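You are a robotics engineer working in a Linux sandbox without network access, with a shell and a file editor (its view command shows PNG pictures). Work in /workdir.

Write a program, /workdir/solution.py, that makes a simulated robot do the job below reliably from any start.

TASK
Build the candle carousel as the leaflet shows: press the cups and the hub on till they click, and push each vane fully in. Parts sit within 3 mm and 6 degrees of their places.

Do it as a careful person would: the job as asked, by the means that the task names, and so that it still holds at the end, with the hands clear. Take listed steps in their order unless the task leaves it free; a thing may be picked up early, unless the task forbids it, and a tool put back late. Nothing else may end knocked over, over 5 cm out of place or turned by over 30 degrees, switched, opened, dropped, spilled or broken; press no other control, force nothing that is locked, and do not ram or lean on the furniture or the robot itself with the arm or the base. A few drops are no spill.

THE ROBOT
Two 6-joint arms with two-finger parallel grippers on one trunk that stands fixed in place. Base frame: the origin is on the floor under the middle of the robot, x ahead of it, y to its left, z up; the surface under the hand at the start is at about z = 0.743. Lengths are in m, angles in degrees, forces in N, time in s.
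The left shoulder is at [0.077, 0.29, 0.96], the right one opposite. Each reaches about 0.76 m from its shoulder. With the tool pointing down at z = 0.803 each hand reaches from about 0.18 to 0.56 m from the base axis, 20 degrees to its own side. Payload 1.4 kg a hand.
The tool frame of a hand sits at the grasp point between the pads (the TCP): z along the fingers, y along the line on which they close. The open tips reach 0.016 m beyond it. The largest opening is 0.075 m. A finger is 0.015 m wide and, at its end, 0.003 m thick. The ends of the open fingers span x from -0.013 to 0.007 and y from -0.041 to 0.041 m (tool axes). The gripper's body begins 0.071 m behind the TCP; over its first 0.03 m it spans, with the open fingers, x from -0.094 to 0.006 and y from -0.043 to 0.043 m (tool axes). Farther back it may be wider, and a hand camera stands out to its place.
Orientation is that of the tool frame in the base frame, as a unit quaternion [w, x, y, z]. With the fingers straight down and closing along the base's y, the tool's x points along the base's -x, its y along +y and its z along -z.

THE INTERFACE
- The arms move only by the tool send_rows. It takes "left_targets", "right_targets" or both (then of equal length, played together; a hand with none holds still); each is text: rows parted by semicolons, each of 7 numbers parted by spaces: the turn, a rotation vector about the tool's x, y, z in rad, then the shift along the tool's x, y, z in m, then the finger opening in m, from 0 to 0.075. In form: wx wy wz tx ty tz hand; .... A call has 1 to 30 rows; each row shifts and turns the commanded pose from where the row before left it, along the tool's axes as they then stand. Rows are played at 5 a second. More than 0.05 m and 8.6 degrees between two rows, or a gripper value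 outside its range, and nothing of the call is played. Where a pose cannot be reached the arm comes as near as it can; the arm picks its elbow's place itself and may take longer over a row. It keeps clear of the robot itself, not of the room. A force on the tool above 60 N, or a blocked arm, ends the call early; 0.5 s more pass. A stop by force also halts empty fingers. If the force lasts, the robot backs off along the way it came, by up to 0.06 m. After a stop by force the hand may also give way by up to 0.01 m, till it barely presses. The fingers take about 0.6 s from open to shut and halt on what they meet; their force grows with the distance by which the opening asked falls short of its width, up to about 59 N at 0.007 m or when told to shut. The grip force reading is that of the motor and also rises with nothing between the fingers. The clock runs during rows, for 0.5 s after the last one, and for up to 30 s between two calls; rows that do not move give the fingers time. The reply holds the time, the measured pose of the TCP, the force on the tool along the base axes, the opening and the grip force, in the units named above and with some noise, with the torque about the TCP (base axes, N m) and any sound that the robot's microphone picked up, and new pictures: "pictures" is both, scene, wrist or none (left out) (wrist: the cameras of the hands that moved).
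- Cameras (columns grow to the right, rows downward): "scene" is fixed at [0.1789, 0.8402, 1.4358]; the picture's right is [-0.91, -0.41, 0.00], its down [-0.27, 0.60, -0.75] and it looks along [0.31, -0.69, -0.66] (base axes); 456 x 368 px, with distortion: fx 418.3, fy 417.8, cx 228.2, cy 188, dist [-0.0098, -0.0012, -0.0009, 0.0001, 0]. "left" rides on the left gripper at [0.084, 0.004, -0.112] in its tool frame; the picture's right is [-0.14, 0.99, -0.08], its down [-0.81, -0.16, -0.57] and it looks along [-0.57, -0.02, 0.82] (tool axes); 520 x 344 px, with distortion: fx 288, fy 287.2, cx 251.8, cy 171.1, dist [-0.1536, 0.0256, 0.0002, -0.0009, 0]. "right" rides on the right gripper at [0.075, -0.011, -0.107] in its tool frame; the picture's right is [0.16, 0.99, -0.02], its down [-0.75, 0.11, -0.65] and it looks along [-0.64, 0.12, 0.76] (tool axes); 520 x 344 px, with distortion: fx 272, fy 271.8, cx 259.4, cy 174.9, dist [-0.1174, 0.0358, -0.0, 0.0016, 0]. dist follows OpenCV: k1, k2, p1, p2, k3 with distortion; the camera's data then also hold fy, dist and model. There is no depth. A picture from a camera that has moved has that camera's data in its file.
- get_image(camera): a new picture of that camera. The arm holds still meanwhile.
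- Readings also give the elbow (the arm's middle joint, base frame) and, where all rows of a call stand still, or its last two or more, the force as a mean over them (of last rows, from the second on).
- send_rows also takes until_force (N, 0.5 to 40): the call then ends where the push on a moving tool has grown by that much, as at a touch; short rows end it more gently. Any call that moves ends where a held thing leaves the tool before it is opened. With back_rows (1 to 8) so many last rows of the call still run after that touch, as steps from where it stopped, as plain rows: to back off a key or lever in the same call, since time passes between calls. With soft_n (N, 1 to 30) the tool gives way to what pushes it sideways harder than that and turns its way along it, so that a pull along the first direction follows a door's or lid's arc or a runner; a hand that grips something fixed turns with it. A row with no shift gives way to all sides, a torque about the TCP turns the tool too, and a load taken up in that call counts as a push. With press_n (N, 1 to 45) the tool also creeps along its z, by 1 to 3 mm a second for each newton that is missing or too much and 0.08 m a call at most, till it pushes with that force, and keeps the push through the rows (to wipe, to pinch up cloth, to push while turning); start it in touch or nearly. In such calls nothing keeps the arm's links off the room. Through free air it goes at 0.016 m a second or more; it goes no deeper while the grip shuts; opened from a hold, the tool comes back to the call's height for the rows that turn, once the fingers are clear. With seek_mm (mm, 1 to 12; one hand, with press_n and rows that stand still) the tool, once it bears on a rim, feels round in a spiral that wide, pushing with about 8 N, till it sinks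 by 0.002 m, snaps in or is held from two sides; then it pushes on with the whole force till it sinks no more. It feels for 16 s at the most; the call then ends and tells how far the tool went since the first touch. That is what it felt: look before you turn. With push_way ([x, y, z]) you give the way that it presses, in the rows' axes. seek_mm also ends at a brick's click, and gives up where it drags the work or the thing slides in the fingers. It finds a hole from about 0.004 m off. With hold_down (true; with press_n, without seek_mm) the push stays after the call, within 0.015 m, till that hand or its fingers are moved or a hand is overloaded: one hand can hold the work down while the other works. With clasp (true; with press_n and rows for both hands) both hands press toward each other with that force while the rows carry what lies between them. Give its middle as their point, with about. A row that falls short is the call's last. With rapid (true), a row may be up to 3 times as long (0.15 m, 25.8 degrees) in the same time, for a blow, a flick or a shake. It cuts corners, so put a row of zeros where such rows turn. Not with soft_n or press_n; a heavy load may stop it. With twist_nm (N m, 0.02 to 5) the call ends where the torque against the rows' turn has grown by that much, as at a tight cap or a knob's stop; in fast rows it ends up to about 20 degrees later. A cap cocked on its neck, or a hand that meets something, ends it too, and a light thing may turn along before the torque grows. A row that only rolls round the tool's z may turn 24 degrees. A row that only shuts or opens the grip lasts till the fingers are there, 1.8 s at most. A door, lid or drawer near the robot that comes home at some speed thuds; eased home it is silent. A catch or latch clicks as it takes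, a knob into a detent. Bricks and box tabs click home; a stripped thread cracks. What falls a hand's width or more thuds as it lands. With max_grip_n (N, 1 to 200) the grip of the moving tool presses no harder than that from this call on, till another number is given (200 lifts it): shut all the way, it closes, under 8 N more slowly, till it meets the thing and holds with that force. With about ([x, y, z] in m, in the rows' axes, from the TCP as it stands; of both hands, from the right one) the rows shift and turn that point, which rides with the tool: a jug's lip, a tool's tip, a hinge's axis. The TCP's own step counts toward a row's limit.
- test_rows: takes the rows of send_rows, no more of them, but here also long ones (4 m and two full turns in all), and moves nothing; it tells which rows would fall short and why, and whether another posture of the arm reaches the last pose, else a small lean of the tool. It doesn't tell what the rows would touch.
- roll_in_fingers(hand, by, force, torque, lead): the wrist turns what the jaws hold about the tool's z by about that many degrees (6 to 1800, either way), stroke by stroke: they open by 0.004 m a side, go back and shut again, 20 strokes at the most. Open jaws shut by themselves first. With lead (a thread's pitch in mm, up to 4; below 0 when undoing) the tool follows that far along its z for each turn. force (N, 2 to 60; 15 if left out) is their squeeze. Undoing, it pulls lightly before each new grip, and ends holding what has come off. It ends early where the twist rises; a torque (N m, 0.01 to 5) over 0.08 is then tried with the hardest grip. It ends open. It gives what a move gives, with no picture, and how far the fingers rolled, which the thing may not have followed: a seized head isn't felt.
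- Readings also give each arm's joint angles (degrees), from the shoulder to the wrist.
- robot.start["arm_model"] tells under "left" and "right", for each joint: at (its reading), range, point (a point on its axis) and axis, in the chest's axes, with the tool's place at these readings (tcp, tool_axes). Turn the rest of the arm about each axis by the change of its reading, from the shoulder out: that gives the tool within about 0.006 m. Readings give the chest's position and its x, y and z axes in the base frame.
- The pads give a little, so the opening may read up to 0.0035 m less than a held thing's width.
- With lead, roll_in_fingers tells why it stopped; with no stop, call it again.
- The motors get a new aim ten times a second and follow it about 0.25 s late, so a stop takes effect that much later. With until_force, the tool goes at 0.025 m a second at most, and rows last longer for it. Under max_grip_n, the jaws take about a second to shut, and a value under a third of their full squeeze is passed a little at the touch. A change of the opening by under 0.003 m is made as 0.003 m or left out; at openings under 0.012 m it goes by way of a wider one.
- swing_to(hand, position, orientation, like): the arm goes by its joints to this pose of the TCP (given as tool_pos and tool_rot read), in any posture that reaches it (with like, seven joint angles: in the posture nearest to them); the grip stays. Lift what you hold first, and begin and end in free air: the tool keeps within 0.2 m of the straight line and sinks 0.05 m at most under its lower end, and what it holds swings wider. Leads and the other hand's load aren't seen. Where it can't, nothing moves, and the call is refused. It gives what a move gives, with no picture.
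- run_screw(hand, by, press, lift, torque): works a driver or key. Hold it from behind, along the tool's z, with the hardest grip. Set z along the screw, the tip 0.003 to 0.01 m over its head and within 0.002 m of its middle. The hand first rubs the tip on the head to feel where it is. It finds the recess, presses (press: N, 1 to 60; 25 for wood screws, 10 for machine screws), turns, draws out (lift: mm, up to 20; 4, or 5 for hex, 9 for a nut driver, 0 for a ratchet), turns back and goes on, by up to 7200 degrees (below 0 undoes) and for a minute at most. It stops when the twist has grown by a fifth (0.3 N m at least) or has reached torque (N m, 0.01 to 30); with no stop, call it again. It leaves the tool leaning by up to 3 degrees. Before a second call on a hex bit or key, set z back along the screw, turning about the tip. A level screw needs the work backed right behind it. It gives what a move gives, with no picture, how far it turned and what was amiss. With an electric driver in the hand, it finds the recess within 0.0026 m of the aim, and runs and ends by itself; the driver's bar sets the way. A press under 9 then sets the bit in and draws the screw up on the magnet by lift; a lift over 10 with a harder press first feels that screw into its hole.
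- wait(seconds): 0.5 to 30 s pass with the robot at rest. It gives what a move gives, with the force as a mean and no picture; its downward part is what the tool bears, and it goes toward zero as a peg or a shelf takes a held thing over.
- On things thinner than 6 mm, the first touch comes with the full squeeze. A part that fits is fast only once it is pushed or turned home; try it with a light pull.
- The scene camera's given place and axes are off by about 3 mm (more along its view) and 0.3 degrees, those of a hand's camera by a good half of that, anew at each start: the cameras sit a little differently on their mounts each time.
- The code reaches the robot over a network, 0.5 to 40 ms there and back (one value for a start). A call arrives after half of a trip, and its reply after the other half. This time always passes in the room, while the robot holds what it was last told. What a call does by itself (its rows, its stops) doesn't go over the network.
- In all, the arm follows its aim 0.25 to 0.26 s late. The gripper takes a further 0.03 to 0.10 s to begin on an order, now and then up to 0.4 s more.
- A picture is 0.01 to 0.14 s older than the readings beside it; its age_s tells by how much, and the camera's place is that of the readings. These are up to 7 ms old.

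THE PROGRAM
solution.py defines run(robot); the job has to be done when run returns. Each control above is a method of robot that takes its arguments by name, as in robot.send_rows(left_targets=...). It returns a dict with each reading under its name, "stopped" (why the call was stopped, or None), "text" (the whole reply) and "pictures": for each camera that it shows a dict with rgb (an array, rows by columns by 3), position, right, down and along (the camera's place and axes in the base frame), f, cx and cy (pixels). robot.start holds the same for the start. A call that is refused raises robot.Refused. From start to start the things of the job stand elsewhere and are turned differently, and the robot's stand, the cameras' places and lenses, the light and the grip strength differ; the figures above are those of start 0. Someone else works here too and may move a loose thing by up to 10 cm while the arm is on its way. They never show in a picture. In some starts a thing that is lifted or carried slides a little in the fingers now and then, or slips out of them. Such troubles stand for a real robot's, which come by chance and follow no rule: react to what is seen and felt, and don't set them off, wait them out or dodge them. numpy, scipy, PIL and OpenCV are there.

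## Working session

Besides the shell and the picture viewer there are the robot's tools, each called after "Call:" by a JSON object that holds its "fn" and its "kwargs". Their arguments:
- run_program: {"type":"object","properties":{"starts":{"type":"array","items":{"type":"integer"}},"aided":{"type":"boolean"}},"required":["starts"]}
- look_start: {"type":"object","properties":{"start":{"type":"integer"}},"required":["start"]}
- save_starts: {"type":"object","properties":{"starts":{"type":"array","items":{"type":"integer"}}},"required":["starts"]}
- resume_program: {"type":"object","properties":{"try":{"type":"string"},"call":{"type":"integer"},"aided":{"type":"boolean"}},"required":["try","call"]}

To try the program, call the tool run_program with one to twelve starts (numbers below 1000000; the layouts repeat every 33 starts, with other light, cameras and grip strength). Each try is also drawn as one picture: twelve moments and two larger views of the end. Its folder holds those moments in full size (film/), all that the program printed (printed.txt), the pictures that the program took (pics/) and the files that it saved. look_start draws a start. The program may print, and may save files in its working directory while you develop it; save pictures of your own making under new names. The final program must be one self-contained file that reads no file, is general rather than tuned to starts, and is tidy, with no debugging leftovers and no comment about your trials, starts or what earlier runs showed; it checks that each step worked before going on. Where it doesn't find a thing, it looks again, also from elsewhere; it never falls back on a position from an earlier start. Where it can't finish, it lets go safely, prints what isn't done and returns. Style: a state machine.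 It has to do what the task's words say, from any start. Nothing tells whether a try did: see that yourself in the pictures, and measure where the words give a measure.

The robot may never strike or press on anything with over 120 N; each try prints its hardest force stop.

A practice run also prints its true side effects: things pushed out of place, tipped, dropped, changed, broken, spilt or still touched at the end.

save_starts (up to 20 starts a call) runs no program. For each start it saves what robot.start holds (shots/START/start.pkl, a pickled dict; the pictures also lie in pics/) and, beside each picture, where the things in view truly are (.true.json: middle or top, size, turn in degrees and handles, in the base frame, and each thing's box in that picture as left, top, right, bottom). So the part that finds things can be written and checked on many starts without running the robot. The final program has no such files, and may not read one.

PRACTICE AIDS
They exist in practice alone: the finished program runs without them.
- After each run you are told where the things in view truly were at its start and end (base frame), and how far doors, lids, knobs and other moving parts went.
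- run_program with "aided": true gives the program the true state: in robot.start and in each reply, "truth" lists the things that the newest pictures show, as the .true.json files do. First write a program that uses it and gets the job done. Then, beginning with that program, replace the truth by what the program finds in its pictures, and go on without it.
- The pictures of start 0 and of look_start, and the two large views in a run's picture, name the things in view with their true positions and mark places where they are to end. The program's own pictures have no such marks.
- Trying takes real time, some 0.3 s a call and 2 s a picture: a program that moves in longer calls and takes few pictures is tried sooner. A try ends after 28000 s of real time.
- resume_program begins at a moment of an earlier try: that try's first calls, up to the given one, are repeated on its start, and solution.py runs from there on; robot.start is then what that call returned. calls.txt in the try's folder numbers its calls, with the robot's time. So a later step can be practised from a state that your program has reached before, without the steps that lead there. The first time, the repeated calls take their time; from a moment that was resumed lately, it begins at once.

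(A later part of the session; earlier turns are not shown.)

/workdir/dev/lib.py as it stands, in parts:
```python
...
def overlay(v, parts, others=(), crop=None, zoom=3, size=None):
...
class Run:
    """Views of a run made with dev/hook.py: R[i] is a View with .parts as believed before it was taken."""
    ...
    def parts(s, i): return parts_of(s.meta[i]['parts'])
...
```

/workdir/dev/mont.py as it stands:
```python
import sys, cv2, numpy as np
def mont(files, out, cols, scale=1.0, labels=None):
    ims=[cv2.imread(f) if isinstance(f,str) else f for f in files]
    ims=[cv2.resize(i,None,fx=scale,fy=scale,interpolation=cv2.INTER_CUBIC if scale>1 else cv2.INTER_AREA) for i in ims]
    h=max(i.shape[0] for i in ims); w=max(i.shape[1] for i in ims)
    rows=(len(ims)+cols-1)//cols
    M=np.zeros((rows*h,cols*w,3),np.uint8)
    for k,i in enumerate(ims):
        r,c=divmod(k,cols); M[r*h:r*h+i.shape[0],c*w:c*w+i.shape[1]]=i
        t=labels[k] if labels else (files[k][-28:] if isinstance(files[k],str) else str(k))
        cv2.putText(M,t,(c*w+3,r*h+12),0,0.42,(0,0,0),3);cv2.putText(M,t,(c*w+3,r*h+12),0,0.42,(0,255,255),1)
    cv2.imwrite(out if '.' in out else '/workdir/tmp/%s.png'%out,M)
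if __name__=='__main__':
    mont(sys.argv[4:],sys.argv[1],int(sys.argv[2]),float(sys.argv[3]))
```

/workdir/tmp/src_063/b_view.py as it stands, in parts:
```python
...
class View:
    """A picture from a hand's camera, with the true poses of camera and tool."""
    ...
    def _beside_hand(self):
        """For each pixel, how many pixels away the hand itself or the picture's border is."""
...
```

```bash
cd /workdir; cat src/f_find.py; cat dev/hook.py; cat dev/x12.py
```

```text
# ---------------------------------------------------------------------------
# Finding parts: pictures are laid onto levels above the table, where only
# the colours and edges that truly lie at that height agree between them.
# ---------------------------------------------------------------------------

CELL = 2 * MM
RAIL_HEIGHT = 14 * MM
RAILS = np.array([23, 83]) * MM


class Overview:
    def __init__(self, views, low=(0.14, -0.66), high=(0.86, 0.74)):
        self.views, self.low = views, np.array(low)
        self.coarse = np.ceil((np.array(high) - low) / (4 * CELL)).astype(int)
        self.levels = {}

    def level(self, height):
        """Edges (their direction doubled, as complex numbers) at a height, and how red, green and brassy it is there."""
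        if height not in self.levels:
            cells = (np.moveaxis(np.indices(self.coarse), 0, -1) * 4 + 1.5) * CELL + self.low
            points = np.dstack([cells, np.full(self.coarse, height)])
            sums, total = 0, 0.3
            for view in self.views:
                near = np.minimum(0.4 / length(points - view.eye), 1) ** 3 * unit(view.eye - points)[..., 2]
                sight = cv2.resize(np.dstack([view.project(points), near]).astype(np.float32), None, fx=4, fy=4)
                colour = sample(view.colour, sight[..., :2])
                weight = sight[..., 2] * (sample(view.free, sight[..., :2]) > 7)
                down, across = np.gradient(colour, axis=(0, 1))
                edges = ((down + 1j * across) ** 2).sum(2)
                sums = sums + weight * np.array([edges / (abs(edges) + 60), np.clip(redness(colour) / 0.15 - 2.2, 0, 1),
                                                 np.clip(greenness(colour) / 0.1 - 0.5, 0, 1), np.clip(yellowness(colour) / 0.12 - 1, 0, 1)])
                total = total + weight
            self.levels[height] = sums / total
        return self.levels[height][0], *self.levels[height][1:].real

    def outline_votes(self, corners, height, blur=0.6):
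        """How well a flat outline lies on edges, for each place of its origin."""
        half = int(length(corners).max() / CELL + 3 * blur) + 2
        kernel = np.zeros((2 * half + 1,) * 2, complex)
        for a, b in zip(corners, np.roll(corners, -1, 0)):
            cells = np.round(half - np.linspace(a, b, 100)[:, :2] / CELL).astype(int)
            np.add.at(kernel, tuple(cells.T), -np.exp(-2j * heading(b - a)) * length(b - a))
        kernel = ndimage.gaussian_filter(kernel / abs(kernel).sum(), blur)
        return signal.fftconvolve(self.level(height)[0], kernel, "same").real

    def guesses(self, kind, floor, scale, lying=False):
        """Places at which a part of this kind may stand or lie at this height, the likeliest first."""
        def circle(radius, height, blur=0.6):
            return self.outline_votes(turned((radius, 0)) * MM * scale, floor + height * MM * scale, blur)

        def colour(channel, *heights):
            votes = [ndimage.gaussian_filter(self.level(floor + height * MM * scale)[channel], 2.5) for height in heights]
            return np.min(votes, 0)

        yaws = None
        if kind == "vane":
            outline = np.array([(x, y, 0) for x, y in (TAB + BLADE)[::2] + (TAB + BLADE)[::-2]]) * MM * scale
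            turns = np.arange(0, 360, 5) * DEG
            votes = np.array([self.outline_votes(carry(turn(EZ, a), outline), floor + 4 * MM, 0.9) for a in turns], np.float32)
            votes, yaws, floor = votes.max(0), turns[votes.argmax(0)], floor + 2 * MM
        elif lying:
            votes = {"cup": lambda: circle(16, 14, 1.2) * colour(3, 14) * 1.5,
                     "candle": lambda: ndimage.gaussian_filter(colour(1, 9), 7) * 2,
                     "fir": lambda: ndimage.gaussian_filter(colour(2, 12), 4),
                     "hub": lambda: colour(1, 36)}[kind]()
        else:
            votes = {"foot": lambda: np.max([circle(radius, 14, 1.5) for radius in range(102, 124, 3)], 0),
                     "cup": lambda: (circle(18, 14) + circle(10, 28)) * colour(3, 14) / 2,
                     "spindle": lambda: circle(62, 8),
                     "candle": lambda: colour(1, 14, 28, 42),
                     "fir": lambda: colour(2, 28, 42),
                     "hub": lambda: colour(1, 42) - 0.5 * colour(1, 8)}[kind]()
        peaks = np.argwhere((votes == ndimage.maximum_filter(votes, 15)) & (votes > 0.08))
        return [pose([*(self.low + peak * CELL), floor], EZ * (0 if yaws is None else yaws[tuple(peak)]))
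                for peak in peaks[np.argsort(-votes[tuple(peaks.T)])]]


def find_turn(part, views, others=()):
    """Turn the foot, spindle or hub about its axis so that its studs, pegs or faces lie as the pictures show."""
    if part.kind == "hub":
        tries = [Part("hub", part.pose @ turn(EZ, a * DEG), part.scale) for a in (0, 15, 30, -15)]
        scores = [fit({hub: freedoms((2, 2, 1), (0, 0, 5))}, views, others)[0] for hub in tries]
        part.pose = tries[np.argmax(scores)].pose
    elif part.kind in ("foot", "spindle"):
        pins = (STUDS if part.kind == "foot" else PEGS) + (0, 0, 4)
        turns = np.arange(-180 / len(pins), 180 / len(pins)) * DEG
        points = part.point([carry(turn(EZ, a), pins * MM) for a in turns]).reshape(-1, 3)
        votes = np.zeros(len(turns))
        for view in views:
            pixels = view.project(points)
            seen = sample(view.free, pixels) > 5
            for other in others:
                seen &= ~other.hides(points, view.eye)
            brass = np.where(seen, yellowness(sample(view.colour, pixels)), 1.0).reshape(len(turns), -1).T.ravel()
            brass = ndimage.white_tophat(brass, 15 if part.kind == "foot" else 25, mode="wrap")
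            votes += (np.minimum(brass, 0.2).reshape(len(pins), -1).T * seen.reshape(len(turns), -1)).sum(1)
        part.pose = part.pose @ turn(EZ, turns[ndimage.gaussian_filter1d(votes, 1.5, mode="wrap").argmax()])


def likeness(kind, at, scale, views, others=()):
    """How well the pictures show a part of this kind in about this pose, from 0 to 1."""
    return fit({Part(kind, at, scale): freedoms((1, 1, 1), (1, 1, 1))}, views, others)[0]


def turn_by_rider(part, seat, views, others):
    """Turn the part so that the seat comes under the rider that shows best on its circle. Tells whether one showed."""
    radius = length((seat.pose[:3, 3] - part.place)[:2])
    circle = part.pose @ turn(EZ, np.arange(0, 2 * np.pi, 12 * MM / radius)) @ inverse(part.pose) @ seat.pose
    riders = [Part(seat.kind, at, part.scale) for at in circle]
    scores = [fit({rider: freedoms((1, 4, 1), axes=rider.pose[:3, :3])}, views, others)[0] for rider in riders]
    if max(scores) > 0.42:
        angle = heading(riders[np.argmax(scores)].place - part.place) - heading(seat.pose[:3, 3] - part.place)
        part.pose = part.pose @ turn(EZ, wrap(angle, 2 * np.pi / FITTINGS[seat.kind].count))
    return max(scores) > 0.42


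def follow_turn(part, views, others):
    """Find the turn of a part that carries others; their places tell its like sides apart."""
    others = [other for other in others if other not in part.family()]
    seats = [seat for seat in part.seats if len(FITTINGS[seat.kind].places) > 1]
    taken = np.array([seat.part is not None for seat in seats])
    if part.kind == "hub" or not taken.any() or not turn_by_rider(part, seats[0], views, [part, *others]):
        find_turn(part, views, others)
    if 0 < taken.sum() < len(seats):
        shown = np.array([likeness(seat.kind, seat.pose, part.scale, views, [part, *others]) for seat in seats])
        merits = [np.roll(taken, k) @ np.maximum(shown, 0.3) + 0.15 * (k == 0) for k in range(len(seats))]
        part.pose = part.pose @ turn(EZ, np.argmax(merits) * 2 * np.pi / len(seats))


def nearest_views(views, place, count=7):
    seeing = [view for view in views if sample(view.free, view.project(place + ring([0, 2, 4], 0.01))).max() > 8]
    return sorted(seeing, key=lambda view: length(view.eye - place))[:count]


def overlap(part, others):
    tree = cKDTree(part.skin()[::5, :2])
    return any((tree.query(other.skin()[::9, :2], distance_upper_bound=3 * MM)[0] < 1).mean() > 0.3
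               or (cKDTree(other.skin()[::3, :2]).query(part.middle()[:2])[0] < 4 * MM) for other in others)


def find_standing(kind, count, overview, floor, scale, known):
    """Up to count parts of a kind that stand at this height, apart from the known things."""
    found = []
    doubt = freedoms((6, 6, 7), growth=0.04) if scale is None else freedoms((2, 2, 1.5), (0, 0, 2 * (kind == "vane")))
    guesses = (Part(kind, at, scale or 1.0) for at in overview.guesses(kind, floor, scale or 1.0))
    for part in itertools.islice((part for part in guesses if not overlap(part, known)), count + 4):
        views = nearest_views(overview.views, part.middle())
        if kind != "hub":
            fit({part: doubt}, views, known)
        find_turn(part, views, known)
        found.append((fit({part: freedoms((1, 1, 1), (0, 0, 2), 0.01 * (scale is None))}, views, known)[0], part))
    chosen = []
    for score, part in sorted(found, key=lambda pair: -pair[0]):
        if score > 0.42 and len(chosen) < count and not overlap(part, chosen):
            chosen.append(part)
    return chosen


def find_strayed(kind, overview, floor, scale, known, seats):
    """Where a part may have come to rest, in any of its ways, on the table, on other things or in a seat; the likeliest first."""
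    def apart(part, others):
        return all(length((other.middle() - part.middle())[:2]) > 16 * MM for other in others if other.kind == kind)

    def possible(part):
        depths = [floor - part.skin()[:, 2].min(), *map(part.depth_of, known), *(other.depth_of(part) for other in known)]
        return max(depths) < 6.5 * MM or any(length(part.place - seat.pose[:3, 3]) < 20 * MM for seat in seats)

    def score(part, count, *doubts):
        views = nearest_views(overview.views, part.middle(), count)
        shares = [fit({part: freedoms([doubt] * 3, [2 * doubt] * 3)}, views, known)[0] for doubt in doubts]
        return shares[-1] * (len(views) > 1 and apart(part, known))

    tries = [Part(kind, nudged(seat.pose, out * seat.outward), scale) for seat in seats for out in (0, 10 * MM)]
    for height, tilt in itertools.product(floor + np.array([0, 16, 32]) * MM, RESTING_TILTS[kind]):
        rest = resting_pose(kind, tilt * DEG, scale) if tilt else np.eye(4)
        places = (at for at in overview.guesses(kind, height, scale, tilt > 0) if apart(Part(kind, at @ rest, scale), known))
        yaws = np.arange(0, 360, 30) if tilt % 180 else (0, 20, 40) if kind == "hub" else (0,)
        tries += [Part(kind, at @ turn(EZ, yaw * DEG) @ rest, scale) for at in itertools.islice(places, 4) for yaw in yaws]
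    tries.sort(key=lambda part: -score(part, 3, 4))
    found = []
    for share, part in sorted(((score(part, 6, 3, 1), part) for part in tries[:10]), key=lambda pair: -pair[0]):
        if share > 0.42 and apart(part, found) and possible(part):
            if tilt_of(part.pose) < 6 * DEG:
                part.pose = pose(part.middle(), EZ * heading(part.pose[:3, 0])) @ pose(-SKINS[kind].mean(0) * scale)
            found.append(part)
    return found


def creep_of(vane):
    """How far a fitted vane is from where it rests when fully in; its seat is where it gets under a push."""
    return max(vane.seat.way_left(vane) - 1.5 * MM, 0)


def follow_creep(vane, views, others):
    """Find how far a fitted vane has crept out of its slot; it droops the more, the farther. Tells how well it shows."""
    seat, across = vane.seat, np.cross(EZ, vane.seat.outward)
    tries = [Part("vane", nudged(seat.pose, out * MM * seat.outward, across / (23 - out)), vane.scale) for out in (0, 4, 8, 12)]
    others = [other for other in others if other is not vane]
    shares = [fit({trial: freedoms((2.5, 1, 1), (2, 2, 2), axes=seat.pose[:3, :3])}, views, others)[0] for trial in tries]
    vane.pose = tries[np.argmax(shares)].pose
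    return max(shares)


import pickle, time, sys, traceback
np.set_printoptions(precision=1, suppress=True, linewidth=200)
OUT = open('dev.txt', 'w'); VF = open('views.pkl', 'wb'); NOW = dict(t=0, calls=0, views=0)
def say(*a): _print(*a, file=OUT, flush=True)
_print = print
def print(*a): _print(*a); say('##', *a)
def snapshot(B): return [(p.kind, p.pose, p.scale, p.seat and (B.parts.index(p.seat.base), p.seat.base.seats.index(p.seat))) for p in B.parts]
def vanes(T):
    T = T.get('things') if isinstance(T, dict) else T
    if not T: return
    at = lambda t: np.array(t['centre']) * 1000
    c = [at(t) for t in T if 'hub' in t['name']] or [at(t) for t in T if 'spindle' in t['name']]; V = [at(t) - c[0] for t in T if c and 'vane' in t['name'] and at(t)[2] > 900 and length((at(t) - c[0])[:2]) < 85]
    if len(V) >= 4:
        for _ in range(3):
            V = np.array(V); h = np.arctan2(V[:, 1], V[:, 0]); r = length(V[:, :2]); e = wrap(h - h[0], 60 * DEG)
            V = V - [*np.linalg.lstsq(np.c_[-np.sin(h), np.cos(h), r], e * r, rcond=None)[0][:2], 0]
        V = list(V)
    if V: say('      true vanes t%.0f' % NOW['t'], 'hub' * any('hub' in t['name'] for t in T), *['%.0f:%.1f' % (heading(v) / DEG, length(v[:2]) - 65.6 * NOW['B'].bench.scale) for v in sorted(V, key=heading)])
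def look(self):
    self.stay(1); r = self.robot.get_image(camera=self.side); v = View(r['pictures'][self.side], self); v.truth = r.get('truth'); v.number = NOW['views']; NOW['views'] += 1; NOW['calls'] += 1
    d = {k: x for k, x in v.__dict__.items() if k not in ('colour', 'free', 'calibration', 'rgb')}; d['side'] = self.side; d['parts'] = snapshot(NOW['B'].bench)
    d['other'] = (self.other.tool, self.other.width); pickle.dump(d, VF); VF.flush(); return v
Arm.look = look
_call = Arm._call
def call(self, name, **a):
    r = _call(self, name, **a); NOW['t'] = r['time_s']; NOW['calls'] += 1
    odd = {k: v for k, v in r.items() if k not in self.robot.start and 'mean' not in k and 'allow' not in k and k not in ('truth', 'stops so far')}
    if odd: say('   !!', r['time_s'], odd)
    return r
Arm._call = call
_fit = fit
def fit(doubts, views, *a, **k):
    who = sys._getframe(1).f_code.co_name; before = [p.pose for p in doubts]; s = _fit(doubts, views, *a, **k)
    if who in ('confirm', 'measure', 'sight', 'check_hold', 'roll_call') or (who == 'likeness' and s[0] < 0.36 and sys._getframe(3).f_code.co_name in ('confirm', 'look')) or (who == 'find_standing' and NOW['views'] > 28):
        say('      fit', who, [v.number for v in views], *['%s %.2f %s %s' % (p.kind, x, (p.pose - b)[:3, 3] * 1000, rotvec_of(p.pose @ inverse(b)) / DEG) for p, b, x in zip(doubts, before, s)])
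    return s
_push = Arm.push
def push(self, at, forces, rocking=0.0):
    _push(self, at, forces, rocking); say('      push %.0f %.1f left %.1f' % (max(forces), rocking, NOW['B'].way_left() * 1000), self.force)
Arm.push = push
_follow_turn = follow_turn
def follow_turn(part, views, others):
    b = part.pose; _follow_turn(part, views, others)
    if part.seats: say('      turn', part.kind, '%.1f' % (rotvec_of(part.pose @ inverse(b))[2] / DEG))
def wrap_state(name):
    f = getattr(Builder, name)
    def g(self):
        NOW['B'] = self; B = self.bench
        if name == 'choose':
            pickle.dump(dict(parts=snapshot(B), cals={a.side: a.calibration.values for a in B.arms}, site=self.planner.site, **{k: getattr(B, k) for k in ('clutter', 'table', 'scale', 'borders', 'rails')}), open('state_%d.pkl' % NOW['calls'], 'wb'))
        n = f(self); x = ''
        if name == 'choose' and n == self.prod: x = 'PRODS ' + ' '.join('+'.join('%s%.0f' % (p.arm.side[0], heading(p.vane.seat.outward) / DEG) for p in t) for t in self.job.goal)
        elif name == 'choose' and n == self.approach:
            j = self.job; T = j.part.pose @ j.grip.tool; G = j.goal.pose if j.manner == 'carry' else T if j.manner == 'prod' else j.goal[1] if j.manner == 'rake' else j.goal
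            x = 'JOB %s %s %s %s -> %s%s pitch %.0f cost %.1f' % (j.manner, j.arm.side, j.part.kind, j.part.place * 1000, G[:3, 3] * 1000, ' turn %.0f' % (rotvec_of(G @ inverse(j.part.pose))[2] / DEG) if j.manner in ('slide', 'twirl') else '', np.arccos(np.clip(-T[2, 2], -1, 1)) / DEG, j.grip.cost)
        elif name == 'grasp': x = 'width %.1f of %.1f' % (self.arm.width * 1000, self.job.grip.width * 1000)
        elif name == 'approach': x = 'miss %s' % ((inverse(self.part.pose @ self.job.grip.tool) @ self.arm.tool)[:3, 3] * 1000)
        elif name == 'audit': x = str(np.array([p.seat.way_left(p) for p in B.all('vane') if p.seat]) * 1000) + str(np.array([heading(p.seat.outward) for p in B.all('vane') if p.seat]) / DEG)
        elif name in ('search', 'survey'): x = 'parts %d' % len(B.parts)
        elif name == 'carry': D = self.arm.hold @ self.job.grip.tool; x = 'hold %s %s' % ((carry(D, PINCH) - PINCH) * 1000, rotvec_of(D) / DEG)
        elif name in ('sight', 'align', 'insert', 'press', 'slide_in', 'lower'): x = rel(self)
        say(('' if name == 'choose' else '  ') + name, 't%.0f c%d' % (NOW['t'], NOW['calls']), x); return n
    g.__name__ = name; setattr(Builder, name, g)
def rel(b):
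    S = b.seat.pose @ b.spin; D = inverse(S) @ b.part.pose; R = np.eye(3) if b.part.kind == 'vane' else S[:3, :3]
    return 'rel %s %s' % (R @ D[:3, 3] * 1000, R @ rotvec_of(D) / DEG)
_measure = Builder.measure
def measure(self, *a): s = _measure(self, *a); say('    seen', rel(self)); return s
Builder.measure = measure
_sway, _rub = Builder.sway, Builder.rub
def sway(self): r = rel(self); s = _sway(self); say('    sway %.1f' % (s * 1000), r); return s
def rub(self): r = rel(self); _rub(self); say('    rub', r, rel(self))
Builder.sway, Builder.rub = sway, rub
_audit = Builder.audit
def audit(self):
    if 'truth' in self.bench.arms[0].robot.start: say('   scene'); vanes(self.bench.arms[0].robot.get_image(camera='scene').get('truth')); NOW['calls'] += 1
    return _audit(self)
Builder.audit = audit
for name in 'survey search choose approach grasp slide lift carry set_down sight align insert press slide_in lower roll_call twirl back_out release review inspect recover finish audit rake prod regrip'.split():
    if hasattr(Builder, name): wrap_state(name)
def resume(robot, path):
    S = pickle.load(open('/workdir/runs/' + path, 'rb')); robot.start['pictures'] = {s: robot.get_image(camera=s)['pictures'][s] for s in SIDES}; b = NOW['B'] = Builder(robot); B = b.bench
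    for A in B.arms: A.calibration.adopt(S['cals'][A.side]); A.opening = min(A.width, WIDE_OPEN)
    B.parts = [Part(*p[:3]) for p in S['parts']]; b.planner.site = S['site']; b.tours = 1; B.foot = B.all('foot')[0]; B.unseen_height = 0.0
    for p, q in zip(B.parts, S['parts']):
        if q[3]: p.seat = B.parts[q[3][0]].seats[q[3][1]]; p.seat.part = p
    for k in ('clutter', 'table', 'scale', 'borders', 'rails'): setattr(B, k, S[k])
    survey = b.survey
    def first(): b.survey = survey; return b.choose
    b.survey = first; return b


# dev only: pictures and truth in the middle of each prod
def snap(arm):
    stay = arm.stay; arm.stay = lambda n: None
    try: return arm.look().number
    finally: del arm.stay
def truth(self, tag, arms=()):
    say('    ', tag, [snap(a) for a in arms]); vanes(self.bench.arms[0].robot.get_image(camera='scene').get('truth'))
def prod(self):
    self.prods += 1
    for prods in self.job.goal:
        self.bench.rest(prods[0].arm.other)
        leads = []; arms = [p.arm for p in prods]
        for arm, vane, start, stroke in prods:
            arm.opening = 0.0
            self.bench.move(arm, start @ BACK)
            arm.settle(start, 2 * MM)
            leads.append(arm.leads(arm.calibration.posture(pose([stroke, stroke, stroke + 15 * MM * vane.seat.outward]) @ start)[0]))
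        def where():
            for arm, vane, start, stroke in prods:
                F = pose(0 * EZ, EZ * heading(vane.seat.outward))[:3, :3]
                say('       ', arm.side, 'moved', (carry(arm.tool, PINCH) - carry(start, PINCH)) @ F * 1000, 'of', stroke @ F * 1000, 'force', arm.force @ F)
        truth(self, 'start', arms); where()
        prods[0].arm.drive(*[l[:2] for l in leads]); where(); truth(self, 'pushed', arms)
        prods[0].arm.drive(*[l[2:] for l in leads]); where(); truth(self, 'back', arms)
        for arm, vane, _, _ in prods:
            vane.pose = vane.seat.pose
            self.slack.remove(vane)
            self.withdraw(arm)
        truth(self, 'withdrawn')
    return self.choose if self.slack else self.audit
_choose = Builder.choose
def run(robot):
    if robot.start['time_s'] > 100:
        Builder.prod = prod; wrap_state('prod')
        Builder.choose = lambda self: None if self.prods >= 5 else _choose(self)
        b = resume(robot, '063_start152/state_1791.pkl'); B = b.bench
        for v in B.all('vane'): B.creeps_like(v).extend([0.004 if creep_of(v) > 0.01 else 0.001] * 4)
        b.run()
    else:
        Builder.choose = lambda self: None if self.bench.next_kind() != 'cup' else _choose(self)
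        _follow = Arm.follow
        def follow(self, postures, force=np.zeros(3)):
            _follow(self, postures, force)
            if self.held and self.held.kind == 'foot': say('     pull', force[2], len(postures), 'foot at', self.held.place * 1000)
        Arm.follow = follow
        Builder(robot).run()
```

```bash
cd /workdir; cat dev/lib.py; cat dev/show.py; cat dev/ed.py; cat runs/065_start152/dev.txt | cut -c1-220 | head -80
```

```text
import glob, pickle, sys, time, json
for f in sorted(glob.glob('/workdir/src/*.py')): exec(compile(open(f).read(), f, 'exec'))
from mont import mont
np.set_printoptions(precision=2, suppress=True, linewidth=200)
class FakeArm: pass
def read_tool(r, side):
    q = r[side + '_tool_rot']; return pose(r[side + '_tool_pos'], Rotation.from_quat(q[1:] + q[:1]).as_rotvec())
def old_views(run, cals, tags=('cal',)):
    V = []; prev = {s: np.zeros(6) for s in SIDES}
    for tag, side, cp, cR, r in pickle.load(open(f'/workdir/runs/{run}/log.pkl', 'rb')):
        if side is None or side + '_tool_pos' not in r: continue
        a = FakeArm(); a.read_tool = read_tool(r, side); a.angles = posture_for(side, a.read_tool)[0]; a.play = np.clip((a.angles - prev[side]) / 0.005, -1, 1); prev[side] = a.angles
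        if tag in tags and r['pictures']:
            a.width = r[side + '_gripper_width']; a.calibration = cals[side]
            v = View(r['pictures'][side], a); v.truth = r.get('truth'); v.side = side; V.append(v)
    return V
def truth(s): return json.load(open(f'/workdir/shots/{s}/pics/000_scene.true.json'))['things']
def plane_image(v, origin, right, up, x0, x1, y0, y1, res, grid=None):
    X, Y = np.meshgrid(np.arange(x0, x1, res), np.arange(y1, y0, -res))
    uv = v.project(origin + X[..., None] * right + Y[..., None] * up).astype(np.float32)
    im = cv2.remap(v.rgb, uv, None, cv2.INTER_CUBIC)[..., ::-1].copy()
    if grid:
        for x in np.arange(np.ceil(x0 / grid), x1 / grid):
            for y in np.arange(np.ceil(y0 / grid), y1 / grid):
                cv2.circle(im, (int(round((x * grid - x0) / res)), int(round((y1 - y * grid) / res))), 2 if x == 0 or y == 0 else 1, (255, 255, 0) if (x % 2 == 0 and y % 2 == 0) else (255, 0, 0), -1)
    return im
def overlay(v, parts, others=(), crop=None, zoom=3, size=None):
    im = cv2.resize(v.rgb[..., ::-1], None, fx=zoom, fy=zoom, interpolation=cv2.INTER_CUBIC); allp = []
    for p in parts:
        px = outline_of(p, v, [*parts, *others])[1]; allp.append(px)
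        for q in (px + 0.5) * zoom - 0.5: cv2.circle(im, tuple(np.round(q * 16).astype(int)), 14, (255, 255, 0), -1, cv2.LINE_AA, 4)
    if crop and len(allp[0]):
        a = np.maximum(allp[0].min(0) - crop, 0).astype(int) * zoom; b = (allp[0].max(0) + crop).astype(int) * zoom; im = im[a[1]:b[1], a[0]:b[0]]
    if size: s = min(size[0] / im.shape[1], size[1] / im.shape[0]); im = cv2.resize(im, None, fx=s, fy=s, interpolation=cv2.INTER_AREA if s < 1 else cv2.INTER_CUBIC)
    return im[::-1, ::-1].copy()
def load_cals(s):
    cal = pickle.load(open('/workdir/tmp/cal2.pkl', 'rb')); cals = {k: Calibration(k) for k in SIDES}
    for k in SIDES: cals[k].adopt(cal[s][k])
    return cals
def load(run):
    D = pickle.load(open(f'/workdir/runs/{run}/dev.pkl', 'rb')); cals = {k: Calibration(k) for k in SIDES}
    for k in SIDES: cals[k].adopt(D['cals'][k])
    class Lazy(dict):
        def __len__(s): return len(D['views'])
        def __missing__(s, i):
            v = View.__new__(View); v.__dict__.update(D['views'][i]); v.calibration = cals[v.side]
            v.colour = np.sqrt(cv2.GaussianBlur(v.rgb.astype(np.float32) ** 2, (0, 0), 0.7)); v.locate(); v.free = v._beside_hand(); s[i] = v; return v
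    D['calibrations'] = cals
    return Lazy(), D
class FakeRobot:
    class Refused(Exception): pass
    def __init__(self, s):
        self.start = pickle.load(open(f'/workdir/shots/{s}/start.pkl', 'rb')); self.T = {k: read_tool(self.start, k) for k in SIDES}; self.w = {k: .075 for k in SIDES}; self.rows = 0
    def reply(self):
        r = dict(self.start)
        for k, T in self.T.items():
            x, y, z, w = Rotation.from_matrix(T[:3, :3]).as_quat(); r[k + '_tool_pos'] = list(T[:3, 3]); r[k + '_tool_rot'] = [w, x, y, z]; r[k + '_gripper_width'] = self.w[k]
        return r
    def swing_to(self, **k): return self.reply()
    def send_rows(self, **a):
        for k in SIDES:
            for row in a.get(k + '_targets', '').split(';'):
                if row: v = np.array(row.split(), float); self.T[k] = self.T[k] @ pose(v[3:6], v[:3]); self.w[k] = v[6]; self.rows += 1
        return self.reply()
def fake_bench(s):
    S = pickle.load(open(f'/workdir/tmp/scene{s}.pkl', 'rb')); B = Bench(FakeRobot(s))
    for A in B.arms: A.calibration.adopt(S['cals'][A.side])
    B.parts = [Part(*p) for p in S['parts']]; B.foot = B.parts[0]; B.unseen_height = 0; B.table = B.parts[0].place[2]; B.scale = B.parts[0].scale
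    for A in B.arms: B.rest(A)
    return B
def scene(run):
    s = int(run.split('start')[1]); V, D = load(run); S = pickle.load(open(f'/workdir/tmp/scene{s}.pkl', 'rb'))
    for k in SIDES: D['calibrations'][k].adopt(S['cals'][k])
    return [V[i] for i in range(min(len(V), 28))], [Part(*p) for p in S['parts']], S
class Run:
    """Views of a run made with dev/hook.py: R[i] is a View with .parts as believed before it was taken."""
    def __init__(s, run):
        s.dir = f'/workdir/runs/{run}'; s.meta = []; f = open(s.dir + '/views.pkl', 'rb')
        while True:
            try: s.meta.append(pickle.load(f))
            except EOFError: break
        s.files = sorted((f for f in glob.glob(s.dir + '/pics/*.png') if 'scene' not in f), key=lambda p: int(p.split('/')[-1].split('_')[0]))
        st = sorted(glob.glob(s.dir + '/state_*.pkl'), key=lambda p: int(p.split('_')[-1][:-4])); s.S = pickle.load(open(st[0], 'rb')) if st else None
        s.cals = {k: Calibration(k) for k in SIDES}
        if st:
            for k in SIDES: s.cals[k].adopt(s.S['cals'][k])
        s.cache = {}
    def __len__(s): return len(s.meta)
    def __getitem__(s, i):
        if isinstance(i, slice): return [s[k] for k in range(*i.indices(len(s)))]
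        if i not in s.cache:
            v = View.__new__(View); v.__dict__.update(s.meta[i]); v.calibration = s.cals[v.side]
            v.rgb = cv2.imdecode(v.png, 1) if hasattr(v, 'png') else cv2.imread(s.files[i + len(s.files) - len(s.meta)])[..., ::-1].copy()
            v.colour = np.sqrt(cv2.GaussianBlur(v.rgb.astype(np.float32) ** 2, (0, 0), 0.7))
            if i < 28: v.locate()
            v.free = v._beside_hand(); s.cache[i] = v
        return s.cache[i]
    def parts(s, i): return parts_of(s.meta[i]['parts'])
def parts_of(snap):
    P = [Part(*p[:3]) for p in snap]
    for p, q in zip(P, snap):
        if q[3]: p.seat = P[q[3][0]].seats[q[3][1]]; p.seat.part = p
    return P
class OtherHand:
    def __init__(s, views): s.views = views
    def hides(s, points, eye):
        v = min(s.views, key=lambda v: length(v.eye - eye)); return hand_hides(*v.other, points, eye)
def crop(v, P, half, parts=(), others=(), size=380, camera=None):
    if camera is not None: v = copy.copy(v); v.camera = camera
    c = v.project(P); h = half * MM / length(v.eye - P) * v.focal[0]; z = size / 2 / h
    im = cv2.warpAffine(v.rgb[..., ::-1], np.array([[z, 0, size / 2 - z * c[0]], [0, z, size / 2 - z * c[1]]]), (size, size), flags=cv2.INTER_CUBIC)
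    for p in parts:
        for q in (outline_of(p, v, [*parts, *others], 2)[1] - c) * z + size / 2: cv2.circle(im, tuple(np.round(q * 16).astype(int)), 14, (255, 255, 0), -1, cv2.LINE_AA, 4)
    return im[::-1, ::-1].copy()
def fit_views(*a, **k):
    """fit, also giving the views with their adjusted cameras"""
    made = []; old = copy.copy
    def spy(x): y = old(x); made.append(y); return y
    copy.copy = spy
    try: return fit(*a, **k), made
    finally: copy.copy = old
def state_bench(run, call):
    S = pickle.load(open(f'/workdir/runs/{run}/state_{call}.pkl', 'rb')); B = Bench(FakeRobot(int(run.split('start')[1]) % 33))
    m = {}; f = open(f'/workdir/runs/{run}/views.pkl', 'rb')
    while len(m) < 2: d = pickle.load(f); m[d['side']] = d
    for A in B.arms: A.calibration.adopt(S['cals'][A.side]); A.lens = carry(inverse(m[A.side]['read_tool']), m[A.side]['read_camera'][:3, 3])
    B.parts = parts_of(S['parts']); B.foot = B.all('foot')[0]; B.unseen_height = 0.0
    for k in ('clutter', 'table', 'scale', 'borders', 'rails'): setattr(B, k, S[k])
    P = Planner(B); P.site = S['site']; return B, P
def top(B,out='a',S=900):
    im=np.full((int(.75*S),int(1.4*S),3),255,np.uint8); px=lambda p:np.c_[(.7-p[:,1])*S,(.85-p[:,0])*S].astype(int)
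    for q in px(B.clutter): cv2.circle(im,tuple(q),1,(150,150,150),-1)
    for p in sorted(B.parts,key=lambda p:p.place[2]):
        for q in px(p.skin()[::3]): cv2.circle(im,tuple(q),1,(0,0,255) if not p.seat and p.kind!='foot' else {'foot':(60,60,90),'candle':(0,0,150),'fir':(0,130,0)}.get(p.kind,(60,170,220)),-1)
    for s in SIDES:
        for r in (.525,.6): cv2.circle(im,tuple(px(shoulder(s)[None])[0]),int(r*S),(255,0,0))
    g=grid((.1,-.7),(.85,.7),.004)
    for q in px(g[abs(B.inside(g))<.002]): cv2.circle(im,tuple(q),1,(0,160,0),-1)
    return im
from lib import *
# show.py RUN out cols zoom [o] i j k ...   (o: overlay the parts as believed at the next view)
R=Run(sys.argv[1]); a=sys.argv[5:]; o=a[0]=='o'; ids=[int(x) for x in a[o:]]; z=float(sys.argv[4])
ims=[cv2.resize(overlay(R[i],R.parts(min(i+1,len(R)-1)),zoom=2),None,fx=z/2,fy=z/2,interpolation=cv2.INTER_AREA) if o else cv2.resize(R[i].rgb[::-1,::-1,::-1].copy(),None,fx=z,fy=z,interpolation=cv2.INTER_CUBIC) for i in ids]
mont(ims,sys.argv[2],int(sys.argv[3]),1,['%d %s'%(i,R[i].side) for i in ids])
def sub(f,a,b):
    f='/workdir/src/'+[n for n in __import__('os').listdir('/workdir/src') if n.startswith(f+'_')][0]
    s=open(f).read(); assert s.count(a)==1,(f,a,s.count(a)); open(f,'w').write(s.replace(a,b))
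def cut(f,a,b,new):
    """replace from the start of a up to (not including) b; b=None: to the end"""
    f='/workdir/src/'+[n for n in __import__('os').listdir('/workdir/src') if n.startswith(f+'_')][0]
    s=open(f).read(); assert s.count(a)==1,(f,a,s.count(a)); i=s.index(a); j=len(s) if b is None else s.index(b,i+1); open(f,'w').write(s[:i]+new+s[j:])
choose t0 c0 
   scene
      true vanes t0  -160:3.0 -101:12.4 -41:6.1 19:6.6 79:13.0 139:1.9
      turn hub -0.1
  audit t2638 c17 [ 4.8 13.9  6.5 14.3  7.7  2.4][-160.3   79.7  -40.3 -100.3   19.7  139.7]
choose t2638 c17 PRODS l80+r-100
     start [4, 5]
      true vanes t2656  -151:3.1 -91:13.6 -31:5.4 29:6.3 89:13.0 149:2.1
        left moved [ 0.   0.4 -0. ] of [-29.   -0.   14.5] force [ 0.9 -0.4  0.4]
        right moved [-0.1  0.3  0.1] of [-29.    0.   14.5] force [0.6 4.  3.1]
        left moved [-25.9  -0.6  14.4] of [-29.   -0.   14.5] force [ 2.3  4.4 -2.6]
        right moved [-27.9  -0.4  13.4] of [-29.    0.   14.5] force [ 0.4 -0.6 -2.5]
     pushed [6, 7]
      true vanes t2657  -149:3.7 -88:8.7 -29:4.9 32:6.5 91:14.0 151:3.3
        left moved [-12.5   0.8  13.2] of [-29.   -0.   14.5] force [-3.8 -9.9  3.1]
        right moved [-16.    0.5  14.5] of [-29.    0.   14.5] force [-0.3  2.8  1.5]
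     back [8, 9]
      true vanes t2658  -149:4.4 -89:10.2 -29:6.5 31:6.7 91:13.4 151:3.0
     withdrawn []
      true vanes t2662  -149:4.4 -89:10.2 -29:6.5 31:6.7 91:13.4 151:3.0
  prod t2662 c33 
   scene
      true vanes t2662  -149:4.4 -89:10.2 -29:6.5 31:6.7 91:13.4 151:3.0
      turn hub 12.0
  audit t2687 c48 [ 5.2 14.7  7.3 11.7  8.2  4. ][-148.2   91.8  -28.2  -88.2   31.8  151.8]
choose t2687 c48 PRODS l92+r-88
     start [14, 15]
      true vanes t2704  -149:4.4 -89:10.2 -29:6.5 31:6.7 91:13.4 151:3.0
        left moved [ 0.4 -0.1  0.7] of [-29.    0.   14.5] force [-0.2  0.4  0.4]
        right moved [-0.5 -1.4  0.6] of [-29.   -0.   14.5] force [0.6 0.3 0.3]
        left moved [-20.7  -1.1  14.6] of [-29.    0.   14.5] force [ 1.7  1.3 -0.4]
        right moved [-21.3  -0.2  12. ] of [-29.   -0.   14.5] force [ 1.7 -1.4 -1.3]
     pushed [16, 17]
      true vanes t2705  -151:3.7 -91:0.9 -31:6.1 29:7.2 89:1.7 149:3.7
        left moved [-13.2   2.3  12.8] of [-29.    0.   14.5] force [0.5 1.2 0. ]
        right moved [-13.9  -0.7  13.9] of [-29.   -0.   14.5] force [ 0.2 -0.6 -0.5]
     back [18, 19]
      true vanes t2706  -151:4.5 -91:0.8 -31:6.0 29:6.7 89:1.8 149:3.8
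     withdrawn []
      true vanes t2710  -151:5.1 -91:3.1 -31:5.7 29:6.1 89:2.5 149:4.6
  prod t2710 c63 
   scene
      true vanes t2710  -151:5.1 -91:3.1 -31:5.7 29:6.1 89:2.5 149:4.6
      turn hub -2.5
  audit t2735 c78 [6.  3.9 7.6 3.9 8.3 5.3][-150.6   89.4  -30.7  -90.6   29.4  149.3]
choose t2735 c78 PRODS l29+r-151 l149+r-31 l89+r-91
     start [24, 25]
      true vanes t2755  -151:5.1 -91:3.1 -31:5.7 29:6.1 89:3.5 149:4.6
        left moved [-0.3 -0.5 -1.3] of [-23.2  -0.   11.4] force [-3.   4.3 -0.6]
        right moved [ 1.8  0.4 -0.6] of [-20.9   0.   10.7] force [-3.1  1.   2. ]
        left moved [-14.8   0.7   5.5] of [-23.2  -0.   11.4] force [-2.   4.2 -1.5]
        right moved [-13.2  -1.1   7.1] of [-20.9   0.   10.7] force [ 3.4  0.  -1.5]
     pushed [26, 27]
      true vanes t2756  -152:0.4 -92:4.8 -33:6.2 28:0.5 88:3.9 148:4.8
        left moved [-10.5  -1.1  12. ] of [-23.2  -0.   11.4] force [-6.9 10.  -2.8]
        right moved [-5.7 -0.6 13. ] of [-20.9   0.   10.7] force [-2.7 -0.2  0.6]
     back [28, 29]
      true vanes t2757  -152:0.3 -92:4.6 -32:6.1 27:1.4 88:5.1 148:4.9
     withdrawn []
      true vanes t2761  -152:0.3 -92:5.6 -32:6.1 27:1.4 88:7.1 148:4.9
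     start [30, 31]
      true vanes t2777  -152:0.3 -92:5.6 -32:6.1 27:1.4 88:7.1 148:4.9
        left moved [1.5 0.4 0.4] of [-20.5  -0.   10.5] force [0.6 0.9 0.5]
        right moved [-1.   0.2  0.2] of [-22.8  -0.   11.1] force [-1.9 -0.5  0.3]
        left moved [-12.5  -0.5  10.9] of [-20.5  -0.   10.5] force [ 4.7 -1.9 -2.4]
        right moved [-15.9  -0.8  10.6] of [-22.8  -0.   11.1] force [ 0.6 -0.1  0.1]
     pushed [32, 33]
      true vanes t2778  -153:0.8 -93:6.2 -33:-0.1 27:0.5 87:7.6 147:1.3
        left moved [-4.9  0.1  9.3] of [-20.5  -0.   10.5] force [-5.5  2.1  1.7]
        right moved [-10.   -0.1  10.7] of [-22.8  -0.   11.1] force [-0.7  0.3  0.4]
     back [34, 35]
      true vanes t2779  -153:1.2 -93:7.5 -33:0.6 27:1.0 87:8.3 147:2.0
     withdrawn []
      true vanes t2783  -153:1.2 -93:7.5 -33:0.6 27:1.0 87:8.3 147:2.0
     start [36, 37]
      true vanes t2797  -153:1.2 -93:7.5 -33:0.6 27:1.0 87:8.3 147:2.0
        left moved [-0.2  0.1 -2.9] of [-24.2   0.   12.1] force [-1.  -0.9  1.1]
        right moved [-0.4 -0.1  1. ] of [-24.2  -0.   12.1] force [0.3 0.9 1.2]
        left moved [-16.9  -0.4  11.7] of [-24.2   0.   12.1] force [-2.1 -4.3  1.4]
        right moved [-17.   -0.4   8.7] of [-24.2  -0.   12.1] force [ 1.5  0.5 -0.6]
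```

```bash
cd /workdir/dev; cat > _a.py <<'E'
from lib import *
R=Run('065_start152')
ims=[]
for i in (4,5,14,15,24,25):
    v=View.__new__(View); v.__dict__.update(R.meta[i]); v.calibration=R.cals[v.side]
    v.rgb=cv2.imdecode(v.png,1) if hasattr(v,'png') else cv2.imread(R.files[i+len(R.files)-len(R.meta)])[...,::-1].copy()
    v.colour=np.sqrt(cv2.GaussianBlur(v.rgb.astype(np.float32)**2,(0,0),0.7)); v.free=v._beside_hand()
    P=R.parts(i)
    ims.append(cv2.resize(overlay(v,[p for p in P if p.kind in('hub','vane')],P,zoom=2),None,fx=.6,fy=.6,interpolation=cv2.INTER_AREA))
mont(ims,'a',2)
E
OMP_NUM_THREADS=1 python _a.py; sed -n 80,140p ../runs/065_start152/dev.txt | grep -v moved | cut -c1-200
```

```text
     pushed [38, 39]
      true vanes t2798  -155:1.6 -94:0.9 -34:1.2 26:1.0 86:1.0 146:1.8
     back [40, 41]
      true vanes t2799  -154:1.7 -94:1.6 -34:2.5 26:1.4 86:0.3 146:1.8
     withdrawn []
      true vanes t2804  -154:1.8 -94:2.4 -35:2.8 26:1.3 85:2.6 146:2.0
  prod t2804 c123 
   scene
      true vanes t2804  -154:1.8 -94:2.4 -35:2.8 26:1.3 85:2.6 146:2.0
      turn hub -3.3
  audit t2828 c138 [3.1 3.9 4.1 3.8 2.8 3.7][-153.9   86.1  -33.9  -93.9   26.1  146.1]
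choose t2828 c138 PRODS l26+r-154 l146+r-34 l86+r-94
     start [46, 47]
      true vanes t2850  -154:1.8 -94:2.4 -35:2.8 26:1.3 85:2.6 146:2.0
     pushed [48, 49]
      true vanes t2851  -154:0.9 -95:4.1 -35:3.0 26:0.8 85:2.1 145:3.1
     back [50, 51]
      true vanes t2852  -155:0.5 -95:4.0 -35:2.9 25:1.4 85:4.2 145:3.1
     withdrawn []
      true vanes t2856  -155:0.9 -95:5.4 -35:3.7 24:1.0 85:4.8 144:3.7
     start [52, 53]
      true vanes t2872  -155:0.9 -95:5.4 -35:3.7 24:1.0 85:4.8 144:3.7
     pushed [54, 55]
      true vanes t2873  -156:1.6 -95:6.1 -36:0.5 25:1.1 84:6.2 145:1.1
     back [56, 57]
      true vanes t2874  -156:1.4 -96:7.2 -36:0.8 24:1.4 84:7.2 144:0.8
     withdrawn []
      true vanes t2879  -155:1.6 -96:7.4 -35:1.6 24:1.2 84:7.9 144:2.2
     start [58, 59]
      true vanes t2893  -155:1.6 -96:7.4 -35:1.6 24:1.2 84:7.9 144:2.2
     pushed [60, 61]
      true vanes t2894  -156:1.8 -96:1.0 -36:1.6 24:0.5 84:0.3 144:2.0
     back [62, 63]
      true vanes t2895  -156:2.1 -96:1.8 -36:2.6 24:1.1 84:0.6 144:2.4
     withdrawn []
      true vanes t2899  -156:1.9 -96:2.6 -37:3.2 24:1.4 84:1.8 144:2.4
  prod t2899 c184 
   scene
      true vanes t2899  -156:1.9 -96:2.6 -37:3.2 24:1.4 84:1.8 144:2.4
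      turn hub -1.9
```

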